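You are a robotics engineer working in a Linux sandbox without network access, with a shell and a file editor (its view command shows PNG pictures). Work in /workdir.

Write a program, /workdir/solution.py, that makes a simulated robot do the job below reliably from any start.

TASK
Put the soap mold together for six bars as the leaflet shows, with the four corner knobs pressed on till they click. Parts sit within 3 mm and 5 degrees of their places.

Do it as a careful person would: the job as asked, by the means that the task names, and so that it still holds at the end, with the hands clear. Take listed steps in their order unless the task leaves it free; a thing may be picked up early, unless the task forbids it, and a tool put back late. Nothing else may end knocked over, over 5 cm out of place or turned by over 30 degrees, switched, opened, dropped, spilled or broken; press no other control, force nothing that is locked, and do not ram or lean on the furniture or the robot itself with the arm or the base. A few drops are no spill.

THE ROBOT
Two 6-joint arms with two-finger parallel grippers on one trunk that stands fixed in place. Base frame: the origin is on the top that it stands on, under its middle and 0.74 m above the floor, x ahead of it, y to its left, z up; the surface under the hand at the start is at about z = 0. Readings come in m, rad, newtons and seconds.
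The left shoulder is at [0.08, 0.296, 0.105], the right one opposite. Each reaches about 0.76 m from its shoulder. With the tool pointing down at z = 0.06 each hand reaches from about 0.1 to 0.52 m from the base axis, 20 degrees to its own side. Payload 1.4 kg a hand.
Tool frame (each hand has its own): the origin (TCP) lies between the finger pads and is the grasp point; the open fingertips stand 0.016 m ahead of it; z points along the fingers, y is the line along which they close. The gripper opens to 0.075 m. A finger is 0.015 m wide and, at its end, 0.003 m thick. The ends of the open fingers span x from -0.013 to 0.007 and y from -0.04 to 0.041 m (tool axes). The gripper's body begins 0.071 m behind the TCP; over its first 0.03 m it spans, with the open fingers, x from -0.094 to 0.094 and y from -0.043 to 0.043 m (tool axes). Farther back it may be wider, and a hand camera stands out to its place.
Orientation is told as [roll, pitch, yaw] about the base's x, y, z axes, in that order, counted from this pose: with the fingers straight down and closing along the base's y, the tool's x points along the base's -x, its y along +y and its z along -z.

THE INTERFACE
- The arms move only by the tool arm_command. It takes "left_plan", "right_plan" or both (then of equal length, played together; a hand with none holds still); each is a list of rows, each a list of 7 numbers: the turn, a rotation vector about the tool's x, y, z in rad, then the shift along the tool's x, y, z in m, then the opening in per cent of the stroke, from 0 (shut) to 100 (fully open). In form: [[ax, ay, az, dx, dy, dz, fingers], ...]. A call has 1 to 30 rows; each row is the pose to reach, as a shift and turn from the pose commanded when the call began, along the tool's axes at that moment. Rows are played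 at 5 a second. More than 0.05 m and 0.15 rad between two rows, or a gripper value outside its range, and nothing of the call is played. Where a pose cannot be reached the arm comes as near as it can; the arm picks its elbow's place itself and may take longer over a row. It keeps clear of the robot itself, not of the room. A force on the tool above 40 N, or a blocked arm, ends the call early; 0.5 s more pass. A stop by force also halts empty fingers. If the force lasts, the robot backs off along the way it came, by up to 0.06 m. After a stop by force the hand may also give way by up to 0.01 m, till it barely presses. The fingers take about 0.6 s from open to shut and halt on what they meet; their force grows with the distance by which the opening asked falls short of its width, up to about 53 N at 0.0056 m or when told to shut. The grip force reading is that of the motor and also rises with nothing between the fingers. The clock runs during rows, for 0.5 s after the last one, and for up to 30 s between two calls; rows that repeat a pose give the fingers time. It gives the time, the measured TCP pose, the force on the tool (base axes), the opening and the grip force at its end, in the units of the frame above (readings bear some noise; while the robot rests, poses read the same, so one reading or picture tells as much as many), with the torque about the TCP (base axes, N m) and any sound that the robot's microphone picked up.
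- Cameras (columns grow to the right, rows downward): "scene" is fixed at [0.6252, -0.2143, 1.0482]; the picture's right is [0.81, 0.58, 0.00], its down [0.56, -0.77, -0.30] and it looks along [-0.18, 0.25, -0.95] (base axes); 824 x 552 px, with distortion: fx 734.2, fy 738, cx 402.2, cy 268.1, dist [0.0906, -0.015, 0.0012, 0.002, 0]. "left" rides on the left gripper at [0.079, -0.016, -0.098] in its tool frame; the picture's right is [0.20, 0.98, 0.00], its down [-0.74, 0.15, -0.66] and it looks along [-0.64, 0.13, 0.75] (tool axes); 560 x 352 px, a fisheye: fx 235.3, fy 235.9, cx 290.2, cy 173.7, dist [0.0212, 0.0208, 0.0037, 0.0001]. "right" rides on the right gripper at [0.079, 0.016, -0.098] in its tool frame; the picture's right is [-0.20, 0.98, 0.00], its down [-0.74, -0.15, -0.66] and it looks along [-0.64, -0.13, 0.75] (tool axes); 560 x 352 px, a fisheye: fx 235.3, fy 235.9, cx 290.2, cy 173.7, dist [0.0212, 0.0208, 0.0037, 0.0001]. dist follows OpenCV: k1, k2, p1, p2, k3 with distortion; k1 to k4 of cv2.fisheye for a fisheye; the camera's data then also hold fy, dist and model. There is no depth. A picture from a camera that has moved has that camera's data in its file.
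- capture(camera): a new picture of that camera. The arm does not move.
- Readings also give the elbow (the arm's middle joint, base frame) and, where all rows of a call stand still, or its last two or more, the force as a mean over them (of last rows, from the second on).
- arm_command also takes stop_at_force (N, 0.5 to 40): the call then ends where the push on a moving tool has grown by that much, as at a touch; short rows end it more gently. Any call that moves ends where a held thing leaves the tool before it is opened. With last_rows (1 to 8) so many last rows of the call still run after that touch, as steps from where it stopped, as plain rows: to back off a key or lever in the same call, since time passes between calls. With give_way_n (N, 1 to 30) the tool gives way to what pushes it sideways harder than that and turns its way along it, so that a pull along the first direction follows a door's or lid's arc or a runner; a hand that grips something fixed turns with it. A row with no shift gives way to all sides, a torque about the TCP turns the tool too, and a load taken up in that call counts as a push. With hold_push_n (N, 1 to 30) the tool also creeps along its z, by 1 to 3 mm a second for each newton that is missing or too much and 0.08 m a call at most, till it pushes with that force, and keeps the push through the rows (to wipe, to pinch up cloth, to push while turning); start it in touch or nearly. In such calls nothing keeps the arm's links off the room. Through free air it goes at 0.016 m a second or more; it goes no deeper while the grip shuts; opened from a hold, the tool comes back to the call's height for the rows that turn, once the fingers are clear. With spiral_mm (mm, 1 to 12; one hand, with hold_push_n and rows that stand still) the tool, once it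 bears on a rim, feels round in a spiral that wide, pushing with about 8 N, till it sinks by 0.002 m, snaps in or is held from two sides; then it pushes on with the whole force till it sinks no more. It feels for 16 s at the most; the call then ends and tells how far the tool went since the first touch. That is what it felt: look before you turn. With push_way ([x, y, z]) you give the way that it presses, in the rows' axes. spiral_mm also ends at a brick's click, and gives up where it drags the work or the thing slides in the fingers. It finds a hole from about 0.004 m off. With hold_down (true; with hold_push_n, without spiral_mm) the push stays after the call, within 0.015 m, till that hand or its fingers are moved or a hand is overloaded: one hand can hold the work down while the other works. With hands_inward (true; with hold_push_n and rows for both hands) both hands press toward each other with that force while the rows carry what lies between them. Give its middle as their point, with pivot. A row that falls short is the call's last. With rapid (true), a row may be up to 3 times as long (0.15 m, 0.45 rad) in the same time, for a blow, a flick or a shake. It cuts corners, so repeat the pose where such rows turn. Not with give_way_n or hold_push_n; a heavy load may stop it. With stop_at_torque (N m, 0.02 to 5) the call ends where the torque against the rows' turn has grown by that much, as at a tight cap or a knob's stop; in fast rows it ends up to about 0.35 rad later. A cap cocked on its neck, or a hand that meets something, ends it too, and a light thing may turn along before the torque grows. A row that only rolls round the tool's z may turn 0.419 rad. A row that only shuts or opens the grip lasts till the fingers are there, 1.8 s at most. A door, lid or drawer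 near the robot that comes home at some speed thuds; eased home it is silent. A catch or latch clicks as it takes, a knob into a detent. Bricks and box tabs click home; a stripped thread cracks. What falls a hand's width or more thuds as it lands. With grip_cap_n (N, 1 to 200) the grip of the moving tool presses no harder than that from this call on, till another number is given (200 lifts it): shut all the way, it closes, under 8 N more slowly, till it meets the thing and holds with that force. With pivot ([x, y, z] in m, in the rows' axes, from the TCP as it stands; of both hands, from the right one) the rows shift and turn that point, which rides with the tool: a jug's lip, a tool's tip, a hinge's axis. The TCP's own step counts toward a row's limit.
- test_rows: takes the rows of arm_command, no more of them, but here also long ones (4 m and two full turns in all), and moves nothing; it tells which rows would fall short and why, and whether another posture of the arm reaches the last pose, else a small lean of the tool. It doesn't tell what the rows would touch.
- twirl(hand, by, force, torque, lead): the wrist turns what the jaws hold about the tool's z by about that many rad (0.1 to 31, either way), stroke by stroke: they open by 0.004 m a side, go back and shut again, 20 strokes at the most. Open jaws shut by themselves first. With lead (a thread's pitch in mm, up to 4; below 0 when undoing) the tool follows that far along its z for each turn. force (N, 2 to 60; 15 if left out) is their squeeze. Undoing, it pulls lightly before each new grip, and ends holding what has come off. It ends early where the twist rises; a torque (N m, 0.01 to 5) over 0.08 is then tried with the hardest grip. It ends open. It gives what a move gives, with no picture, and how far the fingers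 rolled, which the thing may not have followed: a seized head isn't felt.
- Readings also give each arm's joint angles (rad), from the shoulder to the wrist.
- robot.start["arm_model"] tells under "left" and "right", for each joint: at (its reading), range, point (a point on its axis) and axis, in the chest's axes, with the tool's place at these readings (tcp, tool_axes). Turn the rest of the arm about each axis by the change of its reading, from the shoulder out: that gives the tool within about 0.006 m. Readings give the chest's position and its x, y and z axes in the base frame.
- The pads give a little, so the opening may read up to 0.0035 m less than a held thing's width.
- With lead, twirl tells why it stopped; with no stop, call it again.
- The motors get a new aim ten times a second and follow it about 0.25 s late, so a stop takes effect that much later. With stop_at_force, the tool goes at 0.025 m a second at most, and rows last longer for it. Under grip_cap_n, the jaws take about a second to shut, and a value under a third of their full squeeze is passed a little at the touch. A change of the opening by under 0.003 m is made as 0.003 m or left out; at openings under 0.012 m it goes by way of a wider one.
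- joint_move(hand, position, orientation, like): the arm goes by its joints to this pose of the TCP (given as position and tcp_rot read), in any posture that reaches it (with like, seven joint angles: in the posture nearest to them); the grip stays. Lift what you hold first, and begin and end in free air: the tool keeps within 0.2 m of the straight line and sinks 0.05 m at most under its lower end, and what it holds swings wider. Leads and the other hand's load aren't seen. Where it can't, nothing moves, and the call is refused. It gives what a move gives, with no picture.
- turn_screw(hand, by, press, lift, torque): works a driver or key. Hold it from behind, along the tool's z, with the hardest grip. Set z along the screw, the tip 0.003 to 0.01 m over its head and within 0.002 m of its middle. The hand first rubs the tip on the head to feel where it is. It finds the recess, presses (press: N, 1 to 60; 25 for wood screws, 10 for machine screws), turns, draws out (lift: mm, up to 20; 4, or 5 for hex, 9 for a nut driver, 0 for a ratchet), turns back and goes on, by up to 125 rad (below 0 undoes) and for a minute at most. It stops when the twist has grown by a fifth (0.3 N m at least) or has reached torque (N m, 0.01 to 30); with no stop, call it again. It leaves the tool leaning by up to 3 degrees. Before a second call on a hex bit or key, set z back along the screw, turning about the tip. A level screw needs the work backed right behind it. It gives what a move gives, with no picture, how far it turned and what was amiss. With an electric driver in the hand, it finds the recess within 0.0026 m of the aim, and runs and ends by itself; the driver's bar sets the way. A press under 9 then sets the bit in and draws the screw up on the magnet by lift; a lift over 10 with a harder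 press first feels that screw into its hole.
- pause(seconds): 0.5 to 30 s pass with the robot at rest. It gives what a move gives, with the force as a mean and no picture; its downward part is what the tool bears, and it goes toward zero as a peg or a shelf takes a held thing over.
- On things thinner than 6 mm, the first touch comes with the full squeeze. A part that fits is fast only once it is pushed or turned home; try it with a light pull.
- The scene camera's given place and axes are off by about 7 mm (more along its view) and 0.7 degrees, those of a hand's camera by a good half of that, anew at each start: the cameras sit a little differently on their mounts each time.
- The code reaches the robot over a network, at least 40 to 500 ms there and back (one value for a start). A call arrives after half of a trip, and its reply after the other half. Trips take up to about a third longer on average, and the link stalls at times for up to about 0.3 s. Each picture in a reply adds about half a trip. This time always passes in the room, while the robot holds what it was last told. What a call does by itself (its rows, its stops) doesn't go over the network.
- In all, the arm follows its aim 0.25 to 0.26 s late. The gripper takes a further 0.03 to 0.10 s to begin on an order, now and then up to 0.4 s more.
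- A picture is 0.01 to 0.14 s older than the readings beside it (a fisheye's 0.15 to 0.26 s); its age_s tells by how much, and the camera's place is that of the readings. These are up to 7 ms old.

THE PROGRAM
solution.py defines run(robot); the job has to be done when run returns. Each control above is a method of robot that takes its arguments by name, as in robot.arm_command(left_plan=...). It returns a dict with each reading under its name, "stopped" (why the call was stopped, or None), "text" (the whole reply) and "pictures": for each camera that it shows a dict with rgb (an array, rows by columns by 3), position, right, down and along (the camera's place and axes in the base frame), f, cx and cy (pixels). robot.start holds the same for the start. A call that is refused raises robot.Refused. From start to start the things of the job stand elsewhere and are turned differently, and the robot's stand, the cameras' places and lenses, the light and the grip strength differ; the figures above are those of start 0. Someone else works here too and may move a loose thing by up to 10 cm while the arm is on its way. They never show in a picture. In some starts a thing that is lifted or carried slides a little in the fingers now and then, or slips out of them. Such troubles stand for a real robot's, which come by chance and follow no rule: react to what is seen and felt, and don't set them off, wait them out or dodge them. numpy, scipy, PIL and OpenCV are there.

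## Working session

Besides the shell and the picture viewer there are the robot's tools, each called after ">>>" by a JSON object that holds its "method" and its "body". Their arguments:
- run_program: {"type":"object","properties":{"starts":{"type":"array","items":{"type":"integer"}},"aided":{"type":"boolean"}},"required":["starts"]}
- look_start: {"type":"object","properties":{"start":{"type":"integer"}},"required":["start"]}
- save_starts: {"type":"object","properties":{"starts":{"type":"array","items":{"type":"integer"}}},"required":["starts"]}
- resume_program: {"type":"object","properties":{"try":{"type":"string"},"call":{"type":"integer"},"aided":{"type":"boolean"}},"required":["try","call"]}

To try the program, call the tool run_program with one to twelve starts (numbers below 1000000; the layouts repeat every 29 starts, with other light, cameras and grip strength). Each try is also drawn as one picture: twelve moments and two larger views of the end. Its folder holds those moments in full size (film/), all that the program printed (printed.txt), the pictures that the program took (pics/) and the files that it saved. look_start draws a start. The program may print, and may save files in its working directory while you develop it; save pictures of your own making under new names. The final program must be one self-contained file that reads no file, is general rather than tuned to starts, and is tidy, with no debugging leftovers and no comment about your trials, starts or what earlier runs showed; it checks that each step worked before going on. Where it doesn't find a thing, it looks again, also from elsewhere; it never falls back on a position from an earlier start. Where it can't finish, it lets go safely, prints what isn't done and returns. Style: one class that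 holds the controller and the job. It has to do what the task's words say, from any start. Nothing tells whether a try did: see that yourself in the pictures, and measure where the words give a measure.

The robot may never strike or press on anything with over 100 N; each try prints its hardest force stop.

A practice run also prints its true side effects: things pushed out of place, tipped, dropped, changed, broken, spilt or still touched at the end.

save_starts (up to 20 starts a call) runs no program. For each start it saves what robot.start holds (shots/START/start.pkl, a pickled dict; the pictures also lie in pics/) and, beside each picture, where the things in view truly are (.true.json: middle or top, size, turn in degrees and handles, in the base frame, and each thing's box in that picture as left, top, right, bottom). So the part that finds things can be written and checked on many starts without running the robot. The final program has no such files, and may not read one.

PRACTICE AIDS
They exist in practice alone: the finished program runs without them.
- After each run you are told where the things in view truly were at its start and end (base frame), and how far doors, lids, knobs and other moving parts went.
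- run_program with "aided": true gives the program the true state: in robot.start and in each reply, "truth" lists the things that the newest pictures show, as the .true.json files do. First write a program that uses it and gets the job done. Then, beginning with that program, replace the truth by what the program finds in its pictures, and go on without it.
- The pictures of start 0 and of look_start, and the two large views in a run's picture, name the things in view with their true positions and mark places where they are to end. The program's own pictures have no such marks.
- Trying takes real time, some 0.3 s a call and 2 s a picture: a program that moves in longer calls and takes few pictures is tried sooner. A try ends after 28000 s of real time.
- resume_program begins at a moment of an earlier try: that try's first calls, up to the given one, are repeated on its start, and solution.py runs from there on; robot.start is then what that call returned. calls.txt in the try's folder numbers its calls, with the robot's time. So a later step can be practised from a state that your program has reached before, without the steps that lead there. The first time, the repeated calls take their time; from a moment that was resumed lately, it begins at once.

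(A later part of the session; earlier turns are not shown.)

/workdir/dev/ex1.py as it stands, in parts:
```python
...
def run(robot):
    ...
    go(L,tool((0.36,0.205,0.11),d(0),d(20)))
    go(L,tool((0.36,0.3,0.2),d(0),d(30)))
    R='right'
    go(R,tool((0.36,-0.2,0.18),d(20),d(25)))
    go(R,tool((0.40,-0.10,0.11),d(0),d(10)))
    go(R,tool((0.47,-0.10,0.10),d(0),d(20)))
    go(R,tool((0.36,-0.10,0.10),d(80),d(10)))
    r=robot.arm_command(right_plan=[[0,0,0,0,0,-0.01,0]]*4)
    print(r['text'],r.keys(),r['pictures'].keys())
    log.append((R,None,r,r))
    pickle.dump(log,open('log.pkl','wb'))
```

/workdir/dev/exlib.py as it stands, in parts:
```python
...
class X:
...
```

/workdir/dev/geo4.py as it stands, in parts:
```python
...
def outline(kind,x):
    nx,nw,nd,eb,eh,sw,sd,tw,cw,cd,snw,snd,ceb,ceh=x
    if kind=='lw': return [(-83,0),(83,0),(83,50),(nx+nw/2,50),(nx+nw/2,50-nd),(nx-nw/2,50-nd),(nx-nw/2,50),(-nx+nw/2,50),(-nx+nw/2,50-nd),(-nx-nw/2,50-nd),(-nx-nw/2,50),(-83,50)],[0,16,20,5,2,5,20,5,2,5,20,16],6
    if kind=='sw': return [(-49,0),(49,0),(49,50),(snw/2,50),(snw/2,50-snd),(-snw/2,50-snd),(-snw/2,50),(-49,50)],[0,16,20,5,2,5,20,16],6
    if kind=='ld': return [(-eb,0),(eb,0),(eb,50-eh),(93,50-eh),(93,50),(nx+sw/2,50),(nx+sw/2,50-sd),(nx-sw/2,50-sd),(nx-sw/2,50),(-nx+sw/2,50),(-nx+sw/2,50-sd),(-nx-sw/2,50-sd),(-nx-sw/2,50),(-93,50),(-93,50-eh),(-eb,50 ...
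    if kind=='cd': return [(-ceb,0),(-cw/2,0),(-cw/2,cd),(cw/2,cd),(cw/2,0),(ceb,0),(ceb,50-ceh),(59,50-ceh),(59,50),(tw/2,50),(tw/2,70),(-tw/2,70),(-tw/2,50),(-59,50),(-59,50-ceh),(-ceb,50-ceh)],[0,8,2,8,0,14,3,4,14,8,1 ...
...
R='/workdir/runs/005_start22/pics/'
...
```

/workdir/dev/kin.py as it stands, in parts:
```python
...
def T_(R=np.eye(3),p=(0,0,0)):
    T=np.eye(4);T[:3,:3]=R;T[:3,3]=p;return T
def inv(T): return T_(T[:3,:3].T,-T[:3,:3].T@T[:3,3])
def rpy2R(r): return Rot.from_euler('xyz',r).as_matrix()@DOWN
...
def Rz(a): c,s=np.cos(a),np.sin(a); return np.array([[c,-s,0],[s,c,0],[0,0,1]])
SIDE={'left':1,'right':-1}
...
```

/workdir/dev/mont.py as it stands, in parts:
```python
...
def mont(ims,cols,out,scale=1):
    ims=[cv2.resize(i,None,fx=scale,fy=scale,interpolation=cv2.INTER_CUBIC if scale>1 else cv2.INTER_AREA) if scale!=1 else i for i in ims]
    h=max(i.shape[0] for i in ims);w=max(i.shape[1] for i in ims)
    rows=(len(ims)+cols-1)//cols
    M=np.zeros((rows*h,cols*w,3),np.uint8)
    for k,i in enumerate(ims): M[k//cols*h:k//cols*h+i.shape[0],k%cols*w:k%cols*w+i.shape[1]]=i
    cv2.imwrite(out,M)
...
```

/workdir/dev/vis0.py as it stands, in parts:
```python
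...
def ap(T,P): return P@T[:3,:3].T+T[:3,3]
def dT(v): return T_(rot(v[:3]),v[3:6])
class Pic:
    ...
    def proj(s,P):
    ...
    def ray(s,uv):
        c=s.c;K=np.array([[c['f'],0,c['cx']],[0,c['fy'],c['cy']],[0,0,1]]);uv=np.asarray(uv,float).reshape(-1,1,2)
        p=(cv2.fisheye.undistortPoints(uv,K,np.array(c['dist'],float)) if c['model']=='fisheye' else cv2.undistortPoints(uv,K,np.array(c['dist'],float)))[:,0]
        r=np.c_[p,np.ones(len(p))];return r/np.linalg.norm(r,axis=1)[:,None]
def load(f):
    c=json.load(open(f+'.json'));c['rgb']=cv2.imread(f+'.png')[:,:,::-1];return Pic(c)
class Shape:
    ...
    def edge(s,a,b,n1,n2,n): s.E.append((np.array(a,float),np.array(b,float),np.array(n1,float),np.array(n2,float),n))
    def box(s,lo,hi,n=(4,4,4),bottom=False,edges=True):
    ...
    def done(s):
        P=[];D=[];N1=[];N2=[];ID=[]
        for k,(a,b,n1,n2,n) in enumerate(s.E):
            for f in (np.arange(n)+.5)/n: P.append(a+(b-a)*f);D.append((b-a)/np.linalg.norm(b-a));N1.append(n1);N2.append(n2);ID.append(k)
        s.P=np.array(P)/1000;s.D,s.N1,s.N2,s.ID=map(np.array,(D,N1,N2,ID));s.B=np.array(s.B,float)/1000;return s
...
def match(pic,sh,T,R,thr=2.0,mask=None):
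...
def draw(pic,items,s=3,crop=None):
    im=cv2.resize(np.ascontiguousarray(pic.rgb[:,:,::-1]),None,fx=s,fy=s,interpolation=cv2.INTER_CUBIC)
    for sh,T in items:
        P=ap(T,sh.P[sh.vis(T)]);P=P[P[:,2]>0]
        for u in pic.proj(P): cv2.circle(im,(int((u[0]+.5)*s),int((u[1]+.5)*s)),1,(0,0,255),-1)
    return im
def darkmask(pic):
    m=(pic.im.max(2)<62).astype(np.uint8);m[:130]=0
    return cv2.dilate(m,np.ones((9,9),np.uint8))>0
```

View /workdir/dev/m.png

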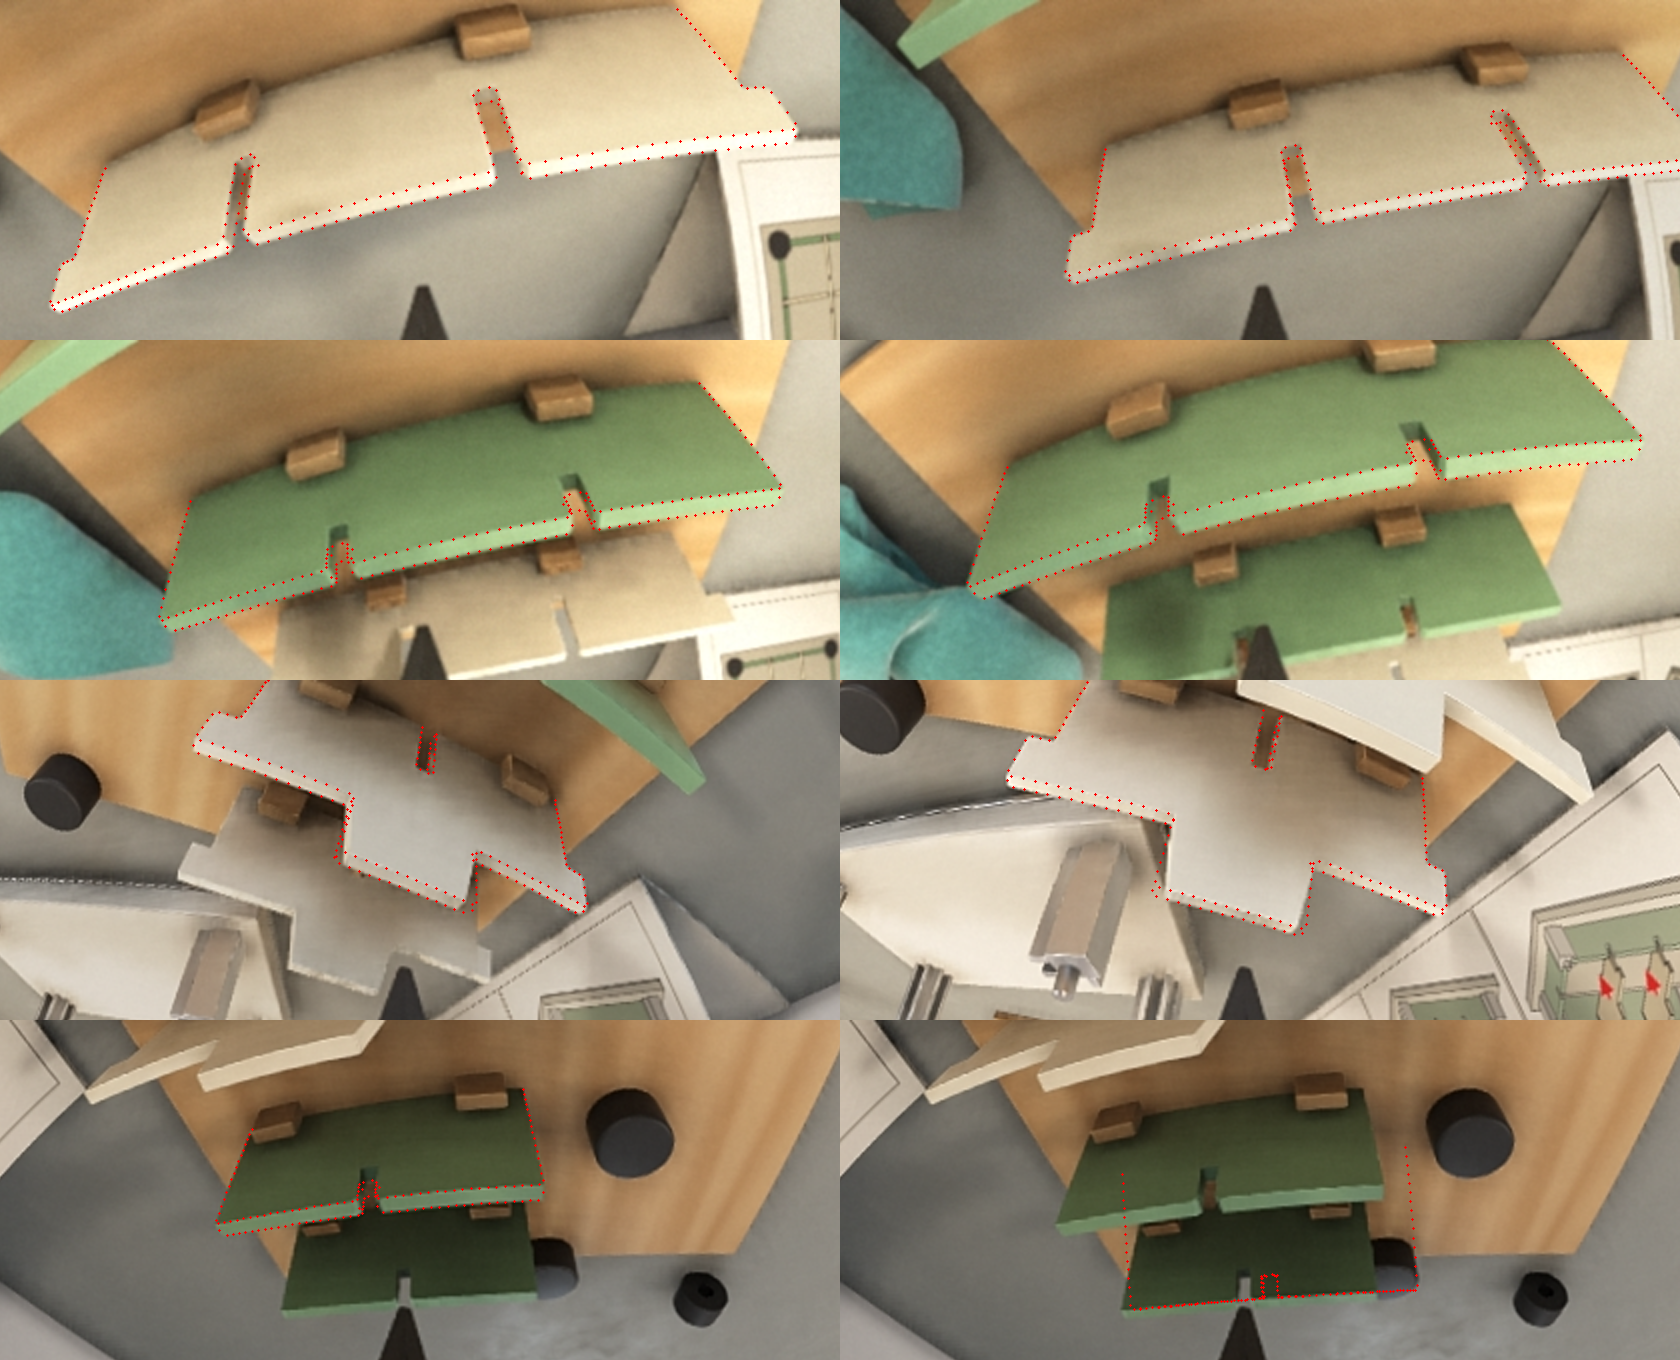

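```bash
cd /workdir/dev; cat > geo5.py <<'EOF'
from geo4 import *
import geo4
def plate(kind,x):
    o,n,t=outline(kind,x[:14]);s=Shape();s.plate(o,t,n)
    L=abs(o[0][0]);s.box((-L,-t/2,26 if kind=='cd' else 0),(L,t/2,24.9 if kind=='ld' else 35),edges=False)
    cx={'lw':x[14],'ld':x[14],'sw':x[15],'cd':x[16]}[kind];cl,ci,co=x[17:20]
    for sx in(-1,1):
        for sy in(-1,1): s.box((sx*cx-cl/2,sy*(t/2+ci),0),(sx*cx+cl/2,sy*(t/2+co),14),(4,2,3))
    return s.done()
x=np.array([29,5.6,14.5,86,14,5.6,25.5,33,5.6,25.5,5.6,14.5,52,14.,30,35,35,14,0.5,6]);n=len(x)
D=[]
for f,k,T in pickle.load(open('plposes.pkl','rb'))[:7]:
    pic=load(R+f);D.append([pic,darkmask(pic),k,T])
for it in range(8):
    S={k:plate(k,x) for k in('lw','sw','ld','cd')};dP={k:[(plate(k,x+np.eye(n)[j]*0.01).P-S[k].P)/0.01 for j in range(n)] for k in S}
    M=[match(p,S[k],T,5 if it<4 else 2,mask=m) for p,m,k,T in D]
    def fn(v):
        r=[v[:n]*0.05]
        for j,(p,m,k,T) in enumerate(D):
            i,u,nn,w=M[j];Q=S[k].P+sum(a*b for a,b in zip(v,dP[k]))
            r.append(((p.proj(ap(T@dT(v[n+6*j:n+6+6*j]*[1,1,1,.1,.1,.1]/100),Q[i]))-u)*nn).sum(1)*w)
        return np.concatenate(r)
    v=least_squares(fn,np.zeros(n+6*len(D)),loss='cauchy',f_scale=0.8,max_nfev=20).x;x=x+v[:n]
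    for j in range(len(D)): D[j][3]=D[j][3]@dT(v[n+6*j:n+6+6*j]*[1,1,1,.1,.1,.1]/100)
print(dict(zip('nx,nw,nd,eb,eh,sw,sd,tw,cw,cd,snw,snd,ceb,ceh,clx_l,clx_s,clx_c,cl,ci,co'.split(','),x.round(2).tolist())))
mont([draw(p,[(plate(k,x),T)],2)[:260,160:1000] for p,m,k,T in [D[0],D[2],D[5],D[6]]],2,'m.png')
EOF
python3 geo5.py; python3 - <<'EOF'
import json,numpy as np
for i in (0,3,20,2):
    t=json.load(open(f'/workdir/shots/{i}/pics/000_scene.true.json'))['things']
    for b in t:
        if b['name']=='parts board':
            y=np.radians(b['yaw']);R=np.array([[np.cos(y),np.sin(y)],[-np.sin(y),np.cos(y)]])
            print(i,[(x['name'][:6],(R@(np.array(x['centre'][:2])-b['centre'][:2])*1000).round().tolist()) for x in t if ('wall' in x['name'] or 'divider' in x['name']) and np.linalg.norm(np.array(x['centre'][:2])-b['centre'][:2])<0.13])
EOF
```

```text
{'nx': 29.0, 'nw': 5.28, 'nd': 14.24, 'eb': 86.33, 'eh': 13.75, 'sw': 5.16, 'sd': 25.34, 'tw': 33.7, 'cw': 5.35, 'cd': 25.9, 'snw': 5.31, 'snd': 14.37, 'ceb': 52.18, 'ceh': 13.65, 'clx_l': 32.26, 'clx_s': 34.94, 'clx_c': 34.79, 'cl': 15.25, 'ci': 1.41, 'co': 7.2}
0 [('short ', [-71.0, 45.0]), ('cross ', [32.0, 44.0]), ('short ', [-20.0, 45.0]), ('cross ', [84.0, 44.0])]
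0 [('long m', [1.0, -65.0]), ('long m', [0.0, 5.0]), ('long d', [-0.0, 75.0])]
3 [('short ', [-72.0, 45.0]), ('cross ', [32.0, 45.0]), ('short ', [-20.0, 45.0]), ('cross ', [84.0, 45.0])]
3 [('long m', [0.0, -66.0]), ('long m', [-0.0, 4.0]), ('long d', [1.0, 75.0])]
20 [('short ', [-72.0, 45.0]), ('cross ', [32.0, 45.0]), ('short ', [-20.0, 44.0]), ('cross ', [84.0, 45.0])]
20 [('long m', [1.0, -64.0]), ('long m', [0.0, 5.0]), ('long d', [-0.0, 75.0])]
2 [('long m', [0.0, -65.0]), ('long m', [-0.0, 5.0]), ('long d', [1.0, 75.0])]
2 [('short ', [-72.0, 45.0]), ('cross ', [32.0, 45.0]), ('short ', [-20.0, 45.0]), ('cross ', [84.0, 45.0])]
```

View /workdir/dev/m.png

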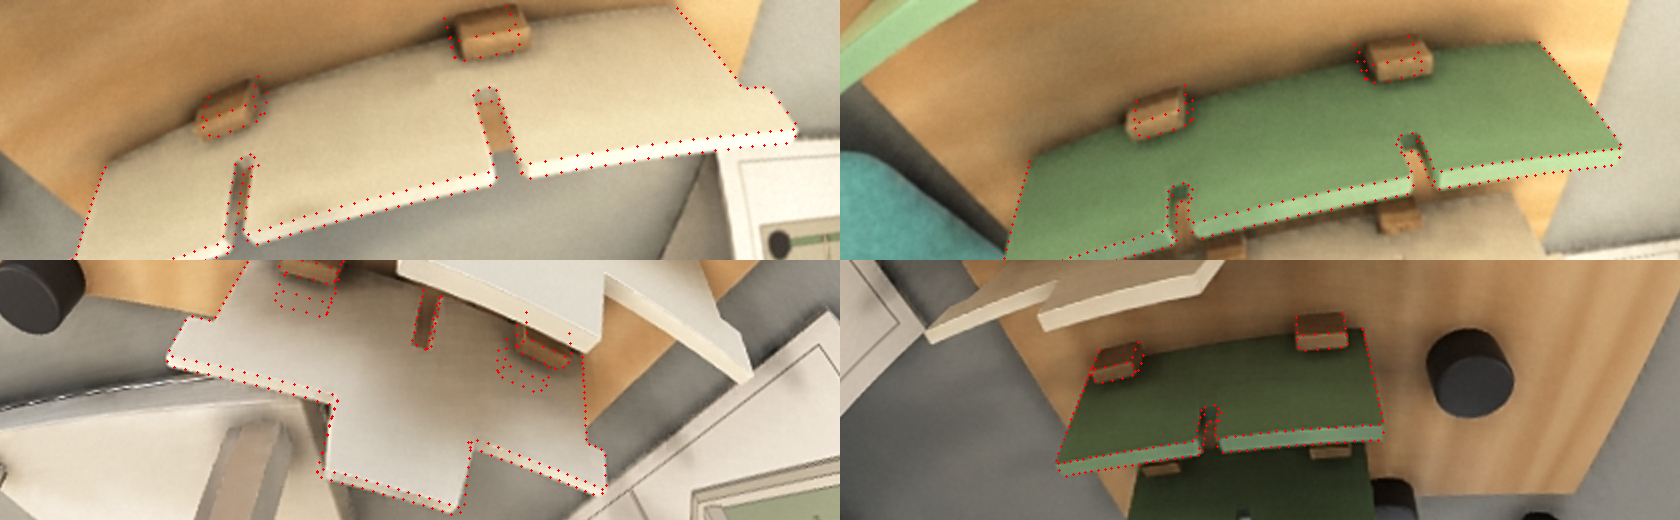

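```bash
cd /workdir/dev; python3 - <<'EOF'
from vis0 import *
pic=load('/workdir/shots/22/pics/000_scene');L=T_(Rz(np.radians(-92)),(0.641,0.219,0))
for n,u,z in(('bl',(407,147),0),('br',(584,293),0),('tr',(699,148),0.265),('back',(668,220),0)):
    r=pic.T[:3,:3]@pic.ray(u)[0];p=pic.T[:3,3]+r*(z-pic.T[2,3])/r[2];print(n,ap(inv(L),p[None])[0])
# finger silhouettes
pic=load('/workdir/runs/008_start1/pics/003_right')
M={'right':T_(np.array([[-0.2025,0.9793,0],[-0.7388,-0.1528,-0.6564],[-0.6428,-0.1329,0.7544]]).T,(0.0786,0.0165,-0.098))}
Ms=[]
for i in range(32):
    s=pickle.load(open(f'/workdir/shots/{i}/start.pkl','rb'));p=Pic(s['pictures']['right']);Ms.append(inv(T_(rpy2R(s['right_tcp_rot']),s['right_position']))@p.T)
Mm=np.mean(Ms,0);print(Mm,np.std(Ms,0))
C=M['right']@dT([-0.0027,-0.0107,-0.0116,-0.0023,-0.0013,0.0023])
def bp(u,ax,val):
    r=C[:3,:3]@pic.ray(u)[0];return (C[:3,3]+r*(val/1000-C[ax,3])/r[ax])*1000
lines=[[((355.7,141),1,37.5),((378,275),1,37.5)],[((359.5,131),0,7),((381,160),0,4),((449,214),0,1)],
[((239,167),1,-37.5),((249.5,264),1,-37.5)],[((229.5,154),0,7),((218,182),0,4),((175,237),0,0)],[((171,243),0,0),((158,274),0,4)],
[((253,268),2,-58),((284,267),2,-58)],[((300,289),2,-62),((374,277.5),2,-62)],[((355,130.5),2,16),((359.5,130),2,16)],[((229.5,152.3),2,16),((234.5,152.3),2,16)]]
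segs=[]
for l in lines:
    P=[bp(*x) for x in l];segs+=list(zip(P[:-1],P[1:]))
segs=np.array(segs)
def shape(segs,sg):
    s=Shape()
    for a,b in segs*[1,sg,1]: s.edge(a,b,(1,0,0),(1,0,0),max(2,int(np.linalg.norm(a-b)/3)))
    s.box((1000,1000,1000),(1001,1001,1001),edges=False);return s.done()
Mir=np.diag([1,-1,1,1.]);Mirc=np.diag([-1,1,1,1.])
M['right']=Mm;M['left']=Mir@Mm@Mirc
pics=[(h,load(f'/workdir/shots/{i}/pics/000_{h}')) for i in range(32) for h in('right','left')]
for it in range(3):
    V=[];obs=[]
    for h,p in pics:
        sg=-SIDE[h];sh=shape(segs,sg);v=np.zeros(6)
        for R in(12,8,5,3,2):
            i,u,n,w=match(p,sh,inv(M[h]@dT(v)),R,thr=8)
            f=lambda v:np.r_[((p.proj(ap(inv(M[h]@dT(v)),sh.P[i]))-u)*n).sum(1)*w/2,v[:3]/0.006,v[3:]/0.003]
            s=least_squares(f,v,loss='soft_l1',x_scale=0.003);v=s.x
        V.append(v);obs.append((i,u,n,w,sh.ID[i],np.median(np.abs(s.fun))*2))
    V=np.array(V);print('mean',V.mean(0)*1000,'sd',V.std(0)*1000,np.median([o[-1] for o in obs]),max([o[-1] for o in obs]))
    print(' R',V[0::2].mean(0)*1000,' L',V[1::2].mean(0)*1000)
    Vm=np.array([v if h=='right' else v*[1,-1,-1,-1,1,1] for v,(h,p) in zip(V,pics)]).mean(0)
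    G=Mm@inv(dT(Vm))@inv(Mm);segs=ap(G,segs/1000)*1000
    # refine the ends
    s0=segs.copy()
    def g(x):
        S={sg:shape(s0,sg) for sg in(1,-1)};r=[x*0.5];X=s0+x.reshape(s0.shape)
        for sg in S:
            fr=np.concatenate([(np.arange(e[4])+.5)/e[4] for e in S[sg].E])[:,None];S[sg]=(X[S[sg].ID,0]*(1-fr)+X[S[sg].ID,1]*fr)*[1,sg,1]/1000
        for (h,p),v,(i,u,n,w,_,_) in zip(pics,V,obs):
            sg=-SIDE[h];vm=Vm if sg>0 else Vm*[1,-1,-1,-1,1,1]
            r.append(((p.proj(ap(inv(M[h]@inv(dT(vm))@dT(v)),S[sg][i]))-u)*n).sum(1)*w)
        return np.concatenate(r)
    segs=s0+least_squares(g,np.zeros(s0.size),loss='soft_l1',max_nfev=6).x.reshape(s0.shape)
print(segs.round(1).reshape(-1,6).tolist())
EOF
```

```text
bl [-0.2198 -0.1119  0.    ]
br [ 0.1965 -0.0963  0.    ]
tr [0.1912 0.0491 0.265 ]
back [0.2045 0.1148 0.    ]
[[-0.2028 -0.7386 -0.6429  0.0786]
 [ 0.9792 -0.1531 -0.133   0.0163]
 [-0.0002 -0.6565  0.7543 -0.098 ]
 [ 0.      0.      0.      1.    ]] [[0.0011 0.0008 0.0009 0.0002]
 [0.0002 0.0012 0.001  0.0002]
 [0.001  0.0009 0.0008 0.0002]
 [0.     0.     0.     0.    ]]
mean [-1.4254  0.309   1.4064  0.11   -0.5812  5.8352] sd [ 1.664   4.4699 19.9452  2.1049  1.6876  3.8145] 0.7077541196343987 1.2134810283355328
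 R [ -1.6815  -3.0465 -17.5705  -0.5884  -0.844    6.3568]  L [-1.1693  3.6645 20.3833  0.8084 -0.3185  5.3136]
mean [-1.6446  0.6511  1.6518  0.0786 -1.0291  1.531 ] sd [1.6339 1.0007 3.086  2.1383 1.9862 4.4112] 0.5428307491650631 0.7179530640270555
 R [-1.7399  0.6316  0.8853  0.0003 -1.2685  2.0892]  L [-1.5494  0.6707  2.4184  0.1569 -0.7898  0.9728]
mean [-0.2453  0.8008  1.4877  0.0573 -0.2864  0.5185] sd [1.8081 1.1418 3.0977 2.1303 2.0466 4.037 ] 0.17666121734690757 0.9158150721943368
 R [-0.2261  0.8671  2.0184  0.0629 -0.3601  0.7766]  L [-0.2645  0.7346  0.957   0.0517 -0.2127  0.2605]
[[-0.3, 37.0, 15.4, -51.3, 39.2, -48.8], [7.6, 40.8, 9.0, 7.3, 45.4, -15.2], [7.8, 45.4, -15.4, 7.7, 61.5, -53.9], [-1.9, -34.5, 11.6, -42.1, -36.4, -34.4], [8.8, -37.8, 7.9, 8.1, -42.2, -12.6], [8.8, -41.0, -12.6, 8.6, -55.4, -46.6], [7.4, -57.9, -47.0, 7.8, -57.9, -67.1], [6.5, -14.1, -63.7, 5.7, -2.7, -63.5], [-0.9, 0.6, -70.2, -0.9, 28.7, -70.2], [9.7, 36.7, 9.1, 9.6, 39.3, 9.5], [9.3, -37.6, 9.7, 8.9, -34.5, 10.3]]
```

```bash
cd /workdir; ls; ls dev runs; cat dev/kin.py; cat dev/vis0.py; cat dev/exlib.py; cat dev/mont.py
```

```text
dev
pics
runs
shots
solution.py
start0
dev:
cal1.py
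ex1.py
ex2.py
ex3.py
ex4.py
exlib.py
geo1.py
geo2.py
geo3.py
geo4.py
geo5.py
kin.py
leaf.png
m.png
m0.png
m12.png
m16.png
m2.png
m4.png
m8.png
med_left.png
med_right.png
mont.py
plposes.pkl
poses.pkl
truth_table.txt
vis0.py

runs:
003_start2
004_start2
005_start22
006_start30
007_start1
008_start1
import numpy as np
from scipy.spatial.transform import Rotation as Rot
DOWN=np.diag([-1.,1.,-1.])
def rot(v): return Rot.from_rotvec(v).as_matrix()
def rotvec(R): return Rot.from_matrix(R).as_rotvec()
def T_(R=np.eye(3),p=(0,0,0)):
    T=np.eye(4);T[:3,:3]=R;T[:3,3]=p;return T
def inv(T): return T_(T[:3,:3].T,-T[:3,:3].T@T[:3,3])
def rpy2R(r): return Rot.from_euler('xyz',r).as_matrix()@DOWN
def R2rpy(R): return Rot.from_matrix(R@DOWN).as_euler('xyz')
def poe(m,q,chest):
    T=np.eye(4)
    for a,p,ax,qq in zip(m['at'],m['point'],m['axis'],q):
        ax=np.array(ax);p=np.array(p)
        if not ax.any(): continue
        R=rot(ax/np.linalg.norm(ax)*(qq-a)); T=T@T_(R,p-R@p)
    return T_(p=chest)@T@T_(np.array(m['tool_axes']).T,m['tcp'])
def Rx(a): c,s=np.cos(a),np.sin(a); return np.array([[1,0,0],[0,c,-s],[0,s,c]])
def Ry(a): c,s=np.cos(a),np.sin(a); return np.array([[c,0,s],[0,1,0],[-s,0,c]])
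def Rz(a): c,s=np.cos(a),np.sin(a); return np.array([[c,-s,0],[s,c,0],[0,0,1]])
SIDE={'left':1,'right':-1}
def canon(h,q):
    s=-SIDE[h]; return np.array([s*q[0],q[1],q[3],q[4],s*(q[5]-np.pi/2),s*q[6]])
def uncanon(h,a):
    s=-SIDE[h]; return [s*a[0],a[1],0,a[2],a[3],s*a[4]+np.pi/2,s*a[5]]
LO=np.array([-2.58,-1.535,0.035,-1.535,-1.535,-2.059]);HI=np.array([2.58,2.059,3.054,1.535,1.535,2.059])
def frames(h,a):
    F=[];T=T_(Rz(a[0]),(0.06,0.3*SIDE[h],0.105));F.append(T)
    for R,p in ((Ry(a[1]),(0.02,0,0)),(Ry(a[2]),(0,0,0.264)),(Ry(a[3]),(-0.06,0,0.245)),(Rx(a[4]),(0,0,0.074)),(Rz(a[5]),(0,0,0.0353))):
        T=T@T_(R,p);F.append(T)
    F.append(T@T_(p=(0.044,0,0.131)));return F
def fk(h,a): return frames(h,a)[-1]
def ik(h,T):
    R=T[:3,:3];w=T[:3,3]-0.1663*R[:,2]-0.044*R[:,0]-np.array([0.06,0.3*SIDE[h],0.105])
    a1=np.arctan2(w[1],w[0]);M=Rz(-a1)@R
    a5=-np.arcsin(np.clip(M[1,2],-1,1));p=np.arctan2(M[0,2],M[2,2])%(2*np.pi);a6=np.arctan2(M[1,0],M[1,1])
    r=np.hypot(w[0],w[1])-0.02-0.074*np.sin(p);z=w[2]-0.074*np.cos(p)
    l1,l2,off=0.264,np.hypot(0.245,0.06),np.arctan2(0.06,0.245)
    d=np.hypot(r,z);c=(d*d-l1*l1-l2*l2)/(2*l1*l2)
    if abs(c)>1: return None
    e=np.arccos(c);a2=np.arctan2(r,z)-np.arctan2(l2*np.sin(e),l1+l2*np.cos(e));a3=e+off
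    return np.array([a1,a2,a3,p-a2-a3,a5,a6])
def ok(a,m=0.05): return a is not None and (a>LO+m).all() and (a<HI-m).all() and a[2]>0.24+0.25
def tool(p,yaw,tilt=0,lean=0): return T_(Rz(yaw)@Ry(-tilt)@Rx(lean)@DOWN,p)
import sys; sys.path.insert(0,'/workdir/dev')
from kin import *
import pickle, cv2, json
from scipy.optimize import least_squares
np.set_printoptions(precision=4,suppress=True,linewidth=170)
def ap(T,P): return P@T[:3,:3].T+T[:3,3]
def dT(v): return T_(rot(v[:3]),v[3:6])
class Pic:
    def __init__(s,c):
        s.c=c;s.T=T_(np.array([c['right'],c['down'],c['along']]).T,c['position'])
        u,_,v=np.linalg.svd(s.T[:3,:3]);s.T[:3,:3]=u@v
        s.rgb=c['rgb'];s.im=cv2.GaussianBlur(s.rgb.astype(np.float32),(0,0),0.6)
        s.h,s.w=s.rgb.shape[:2]
    def proj(s,P):
        c=s.c;k=c['dist']
        if c['model']=='fisheye':
            r=np.hypot(P[...,0],P[...,1])+1e-12;t=np.arctan2(r,P[...,2]);t2=t*t
            q=t*(1+t2*(k[0]+t2*(k[1]+t2*(k[2]+t2*k[3]))))/r
            x,y=q*P[...,0],q*P[...,1]
        else:
            a,b=P[...,0]/P[...,2],P[...,1]/P[...,2];r2=a*a+b*b;q=1+r2*(k[0]+r2*(k[1]+r2*k[4]))
            x=a*q+2*k[2]*a*b+k[3]*(r2+2*a*a);y=b*q+k[2]*(r2+2*b*b)+2*k[3]*a*b
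        return np.stack([c['f']*x+c['cx'],c['fy']*y+c['cy']],-1)
    def ray(s,uv):
        c=s.c;K=np.array([[c['f'],0,c['cx']],[0,c['fy'],c['cy']],[0,0,1]]);uv=np.asarray(uv,float).reshape(-1,1,2)
        p=(cv2.fisheye.undistortPoints(uv,K,np.array(c['dist'],float)) if c['model']=='fisheye' else cv2.undistortPoints(uv,K,np.array(c['dist'],float)))[:,0]
        r=np.c_[p,np.ones(len(p))];return r/np.linalg.norm(r,axis=1)[:,None]
def load(f):
    c=json.load(open(f+'.json'));c['rgb']=cv2.imread(f+'.png')[:,:,::-1];return Pic(c)
class Shape:
    def __init__(s): s.E=[];s.B=[]
    def edge(s,a,b,n1,n2,n): s.E.append((np.array(a,float),np.array(b,float),np.array(n1,float),np.array(n2,float),n))
    def box(s,lo,hi,n=(4,4,4),bottom=False,edges=True):
        lo,hi=np.minimum(lo,hi),np.maximum(lo,hi);s.B.append((lo,hi));I=np.eye(3)
        if not edges: return
        for ax in range(3):
            i,j=[k for k in range(3) if k!=ax]
            for si in(-1,1):
                for sj in(-1,1):
                    if not bottom and ((i==2 and si<0) or (j==2 and sj<0)): continue
                    a=lo.astype(float).copy();a[i]=hi[i] if si>0 else lo[i];a[j]=hi[j] if sj>0 else lo[j];b=a.copy();b[ax]=hi[ax]
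                    s.edge(a,b,I[i]*si,I[j]*sj,n[ax])
    def plate(s,out,t,ns):
        out=np.array(out,float);n=len(out);Ns=[]
        for k in range(n):
            d=out[(k+1)%n]-out[k];d/=np.linalg.norm(d);Ns.append(np.array([d[1],0,-d[0]]))
        for k in range(n):
            a,b=out[k],out[(k+1)%n]
            for sy in(-1,1): s.edge((a[0],sy*t/2,a[1]),(b[0],sy*t/2,b[1]),(0,sy,0),Ns[k],ns[k])
            s.edge((a[0],-t/2,a[1]),(a[0],t/2,a[1]),Ns[k-1],Ns[k],1)
    def done(s):
        P=[];D=[];N1=[];N2=[];ID=[]
        for k,(a,b,n1,n2,n) in enumerate(s.E):
            for f in (np.arange(n)+.5)/n: P.append(a+(b-a)*f);D.append((b-a)/np.linalg.norm(b-a));N1.append(n1);N2.append(n2);ID.append(k)
        s.P=np.array(P)/1000;s.D,s.N1,s.N2,s.ID=map(np.array,(D,N1,N2,ID));s.B=np.array(s.B,float)/1000;return s
    def hidden(s,P,eye):
        lo,hi=s.B[:,0]+2e-4,s.B[:,1]-2e-4;d=(eye-P)[:,None]+1e-12
        t0=(lo-P[:,None])/d;t1=(hi-P[:,None])/d
        a=np.minimum(t0,t1).max(2);b=np.maximum(t0,t1).min(2)
        return ((a<b)&(b>0)&(a<1)).any(1)
    def vis(s,T):
        eye=inv(T)[:3,3];v=eye-s.P
        return (((v*s.N1).sum(1)>0)|((v*s.N2).sum(1)>0))&~s.hidden(s.P,eye)
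def base(x):
    a,ci,co,sl,ft,fl,zt,zb,zm,L,W,b=x;s=Shape()
    s.box((-L,-W,zm),(L,W,zb),(60,40,4))
    for sx in(-1,1):
        for sy in(-1,1):
            m=np.array([sx,sy,1]);o=np.array([a,b,0])
            s.box((o+(-ci,-ci,zb))*m,(o+(co,co,zt))*m,(5,5,10))
            for k in(-1,1):
                s.box((o+(-ci-fl,k*sl,zb))*m,(o+(-ci,k*(sl+ft),zt))*m,(2,1,10))
                s.box((o+(k*sl,-ci-fl,zb))*m,(o+(k*(sl+ft),-ci,zt))*m,(1,2,10))
            s.box((o+(-3.5,-3.5,zt))*m,(o+(3.5,3.5,83))*m,edges=False)
    return s.done()
def match(pic,sh,T,R,thr=2.0,mask=None):
    v=sh.vis(T);P=ap(T,sh.P);u=pic.proj(P);t=pic.proj(P+1e-4*sh.D@T[:3,:3].T)-u
    l=np.linalg.norm(t,axis=1);t/=l[:,None]+1e-12;n=np.c_[-t[:,1],t[:,0]]
    v&=(u[:,0]>3)&(u[:,0]<pic.w-4)&(u[:,1]>2)&(u[:,1]<pic.h-3)&(P[:,2]>0)
    if pic.c['model']=='fisheye': v&=np.hypot(u[:,0]-pic.c['cx'],u[:,1]-pic.c['cy'])<272
    i=np.flatnonzero(v)
    if mask is not None: i=i[~mask[u[i,1].astype(int),u[i,0].astype(int)]]
    if not len(i): return i,u[i],n[i],np.zeros(0)
    ks=np.arange(-R-1,R+1.01,0.5);pr=0
    for o in(-1,0,1):
        q=(u[i,None]+o*t[i,None]+ks[None,:,None]*n[i,None]).astype(np.float32)
        pr=pr+cv2.remap(pic.im,q[...,0],q[...,1],cv2.INTER_CUBIC,borderMode=cv2.BORDER_REPLICATE)/3
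    g=np.sqrt(((pr[:,2:]-pr[:,:-2])**2).mean(2));ks=ks[2:-2]
    c=g[:,1:-1];pk=(c>g[:,:-2])&(c>=g[:,2:])&(c>thr)
    sc=np.where(pk,np.sqrt(c)*np.exp(-0.5*(ks/(R*0.6))**2),0);j=sc.argmax(1);r=np.arange(len(i));good=sc[r,j]>0
    a,b,d=g[r,j],g[r,j+1],g[r,j+2];off=ks[j]+0.25*(a-d)/(a-2*b+d-1e-9)
    return i[good],(u[i]+off[:,None]*n[i])[good],n[i][good],np.minimum(b[good]/10,1)
def refine(pic,sh,T,Rs=(6,5,4,3,3,2,2),mask=None):
    for R in Rs:
        i,u,n,w=match(pic,sh,T,R,mask=mask)
        f=lambda v:np.r_[((pic.proj(ap(T@dT(v),sh.P[i]))-u)*n).sum(1)*w,v[:3]*10,v[3:]*100]
        T=T@dT(least_squares(f,np.zeros(6),loss='cauchy',f_scale=R/4,x_scale=[1,1,1,.1,.1,.1]).x)
    return T
def draw(pic,items,s=3,crop=None):
    im=cv2.resize(np.ascontiguousarray(pic.rgb[:,:,::-1]),None,fx=s,fy=s,interpolation=cv2.INTER_CUBIC)
    for sh,T in items:
        P=ap(T,sh.P[sh.vis(T)]);P=P[P[:,2]>0]
        for u in pic.proj(P): cv2.circle(im,(int((u[0]+.5)*s),int((u[1]+.5)*s)),1,(0,0,255),-1)
    return im
def darkmask(pic):
    m=(pic.im.max(2)<62).astype(np.uint8);m[:130]=0
    return cv2.dilate(m,np.ones((9,9),np.uint8))>0
import pickle, os, sys, time
np.set_printoptions(precision=4,suppress=True,linewidth=160)
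d=np.radians
class X:
    def __init__(s,robot):
        s.r=robot;s.log=[];s.last=robot.start;s.c={h:s.pose(h) for h in SIDE};s.g={h:100 for h in SIDE}
    def pose(s,h): return T_(rpy2R(s.last[h+'_tcp_rot']),s.last[h+'_position'])
    def jm(s,h,T):
        a=ik(h,T);assert ok(a,0),(T,a)
        s.last=s.r.joint_move(hand=h,position=T[:3,3].tolist(),orientation=R2rpy(T[:3,:3]).tolist(),like=[float(x) for x in uncanon(h,a)]);s.c[h]=T
        if s.last['stopped']: print('STOP',s.last['stopped'])
    def to(s,h,T,g=None,step=0.01,**k):
        if g is not None: s.g[h]=g
        D=inv(s.c[h])@T;v=rotvec(D[:3,:3]);n=int(min(30,max(1,np.ceil(np.linalg.norm(D[:3,3])/step),np.ceil(np.linalg.norm(v)/0.06))))
        rows=[[*map(float,v*f),*map(float,D[:3,3]*f),s.g[h]] for f in np.arange(1,n+1)/n]
        s.last=r=s.r.arm_command(**{h+'_plan':rows},**k);s.c[h]=s.pose(h) if r['stopped'] else T
        print(h,'err',((s.pose(h)[:3,3]-T[:3,3])*1000).round(1),np.degrees(rotvec(s.pose(h)[:3,:3]@T[:3,:3].T)).round(1),'F',r[h+'_force'],'M',r[h+'_moment'],'gap',r[h+'_finger_gap'],r[h+'_grip_force'],r['stopped'] or '',[l for l in r['text'].split('\n') if 'sound' in l or 'hear' in l] or '')
        return r
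    def grip(s,h,g):
        s.g[h]=g;s.last=r=s.r.arm_command(**{h+'_plan':[[0,0,0,0,0,0,g]]*4});print(h,'gap',r[h+'_finger_gap'],r[h+'_grip_force'],r[h+'_force'])
    def cap(s,cam,names=()):
        c=s.r.capture(camera=cam);s.log.append((cam,s.last,c))
        for t in c.get('truth',[]):
            if any(n in t['name'] for n in names): print('   ',t['name'],t['centre'],t['yaw'],t['tilt'])
        return c
    def save(s): pickle.dump(s.log,open('log.pkl','wb'))
import sys,cv2,numpy as np
def mont(ims,cols,out,scale=1):
    ims=[cv2.resize(i,None,fx=scale,fy=scale,interpolation=cv2.INTER_CUBIC if scale>1 else cv2.INTER_AREA) if scale!=1 else i for i in ims]
    h=max(i.shape[0] for i in ims);w=max(i.shape[1] for i in ims)
    rows=(len(ims)+cols-1)//cols
    M=np.zeros((rows*h,cols*w,3),np.uint8)
    for k,i in enumerate(ims): M[k//cols*h:k//cols*h+i.shape[0],k%cols*w:k%cols*w+i.shape[1]]=i
    cv2.imwrite(out,M)
if __name__=='__main__':
    cols=int(sys.argv[1]);sc=float(sys.argv[2]);ims=[]
    for f in sys.argv[3:]:
        i=cv2.imread(f);cv2.putText(i,f.split('/')[-1][:-4],(3,14),0,0.5,(0,255,255),1);ims.append(i)
    mont(ims,cols,'/workdir/dev/m.png',sc)
def crop(f,x0,y0,w,h,s=5,gamma=1,step=20):
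    i=cv2.imread(f) if isinstance(f,str) else f
    i=i[y0:y0+h,x0:x0+w]; i=(255*(i/255.)**gamma).astype(np.uint8); i=cv2.resize(i,None,fx=s,fy=s,interpolation=cv2.INTER_CUBIC)
    for x in range((x0+9)//10*10,x0+w,10):
        X=int((x-x0+.5)*s); cv2.line(i,(X,0),(X,6),(0,0,255),1)
        if x%step==0: cv2.putText(i,str(x),(X-12,18),0,0.4,(0,0,255),1)
    for y in range((y0+9)//10*10,y0+h,10):
        Y=int((y-y0+.5)*s); cv2.line(i,(0,Y),(6,Y),(0,0,255),1)
        if y%step==0: cv2.putText(i,str(y),(8,Y+4),0,0.4,(0,0,255),1)
    return i
```

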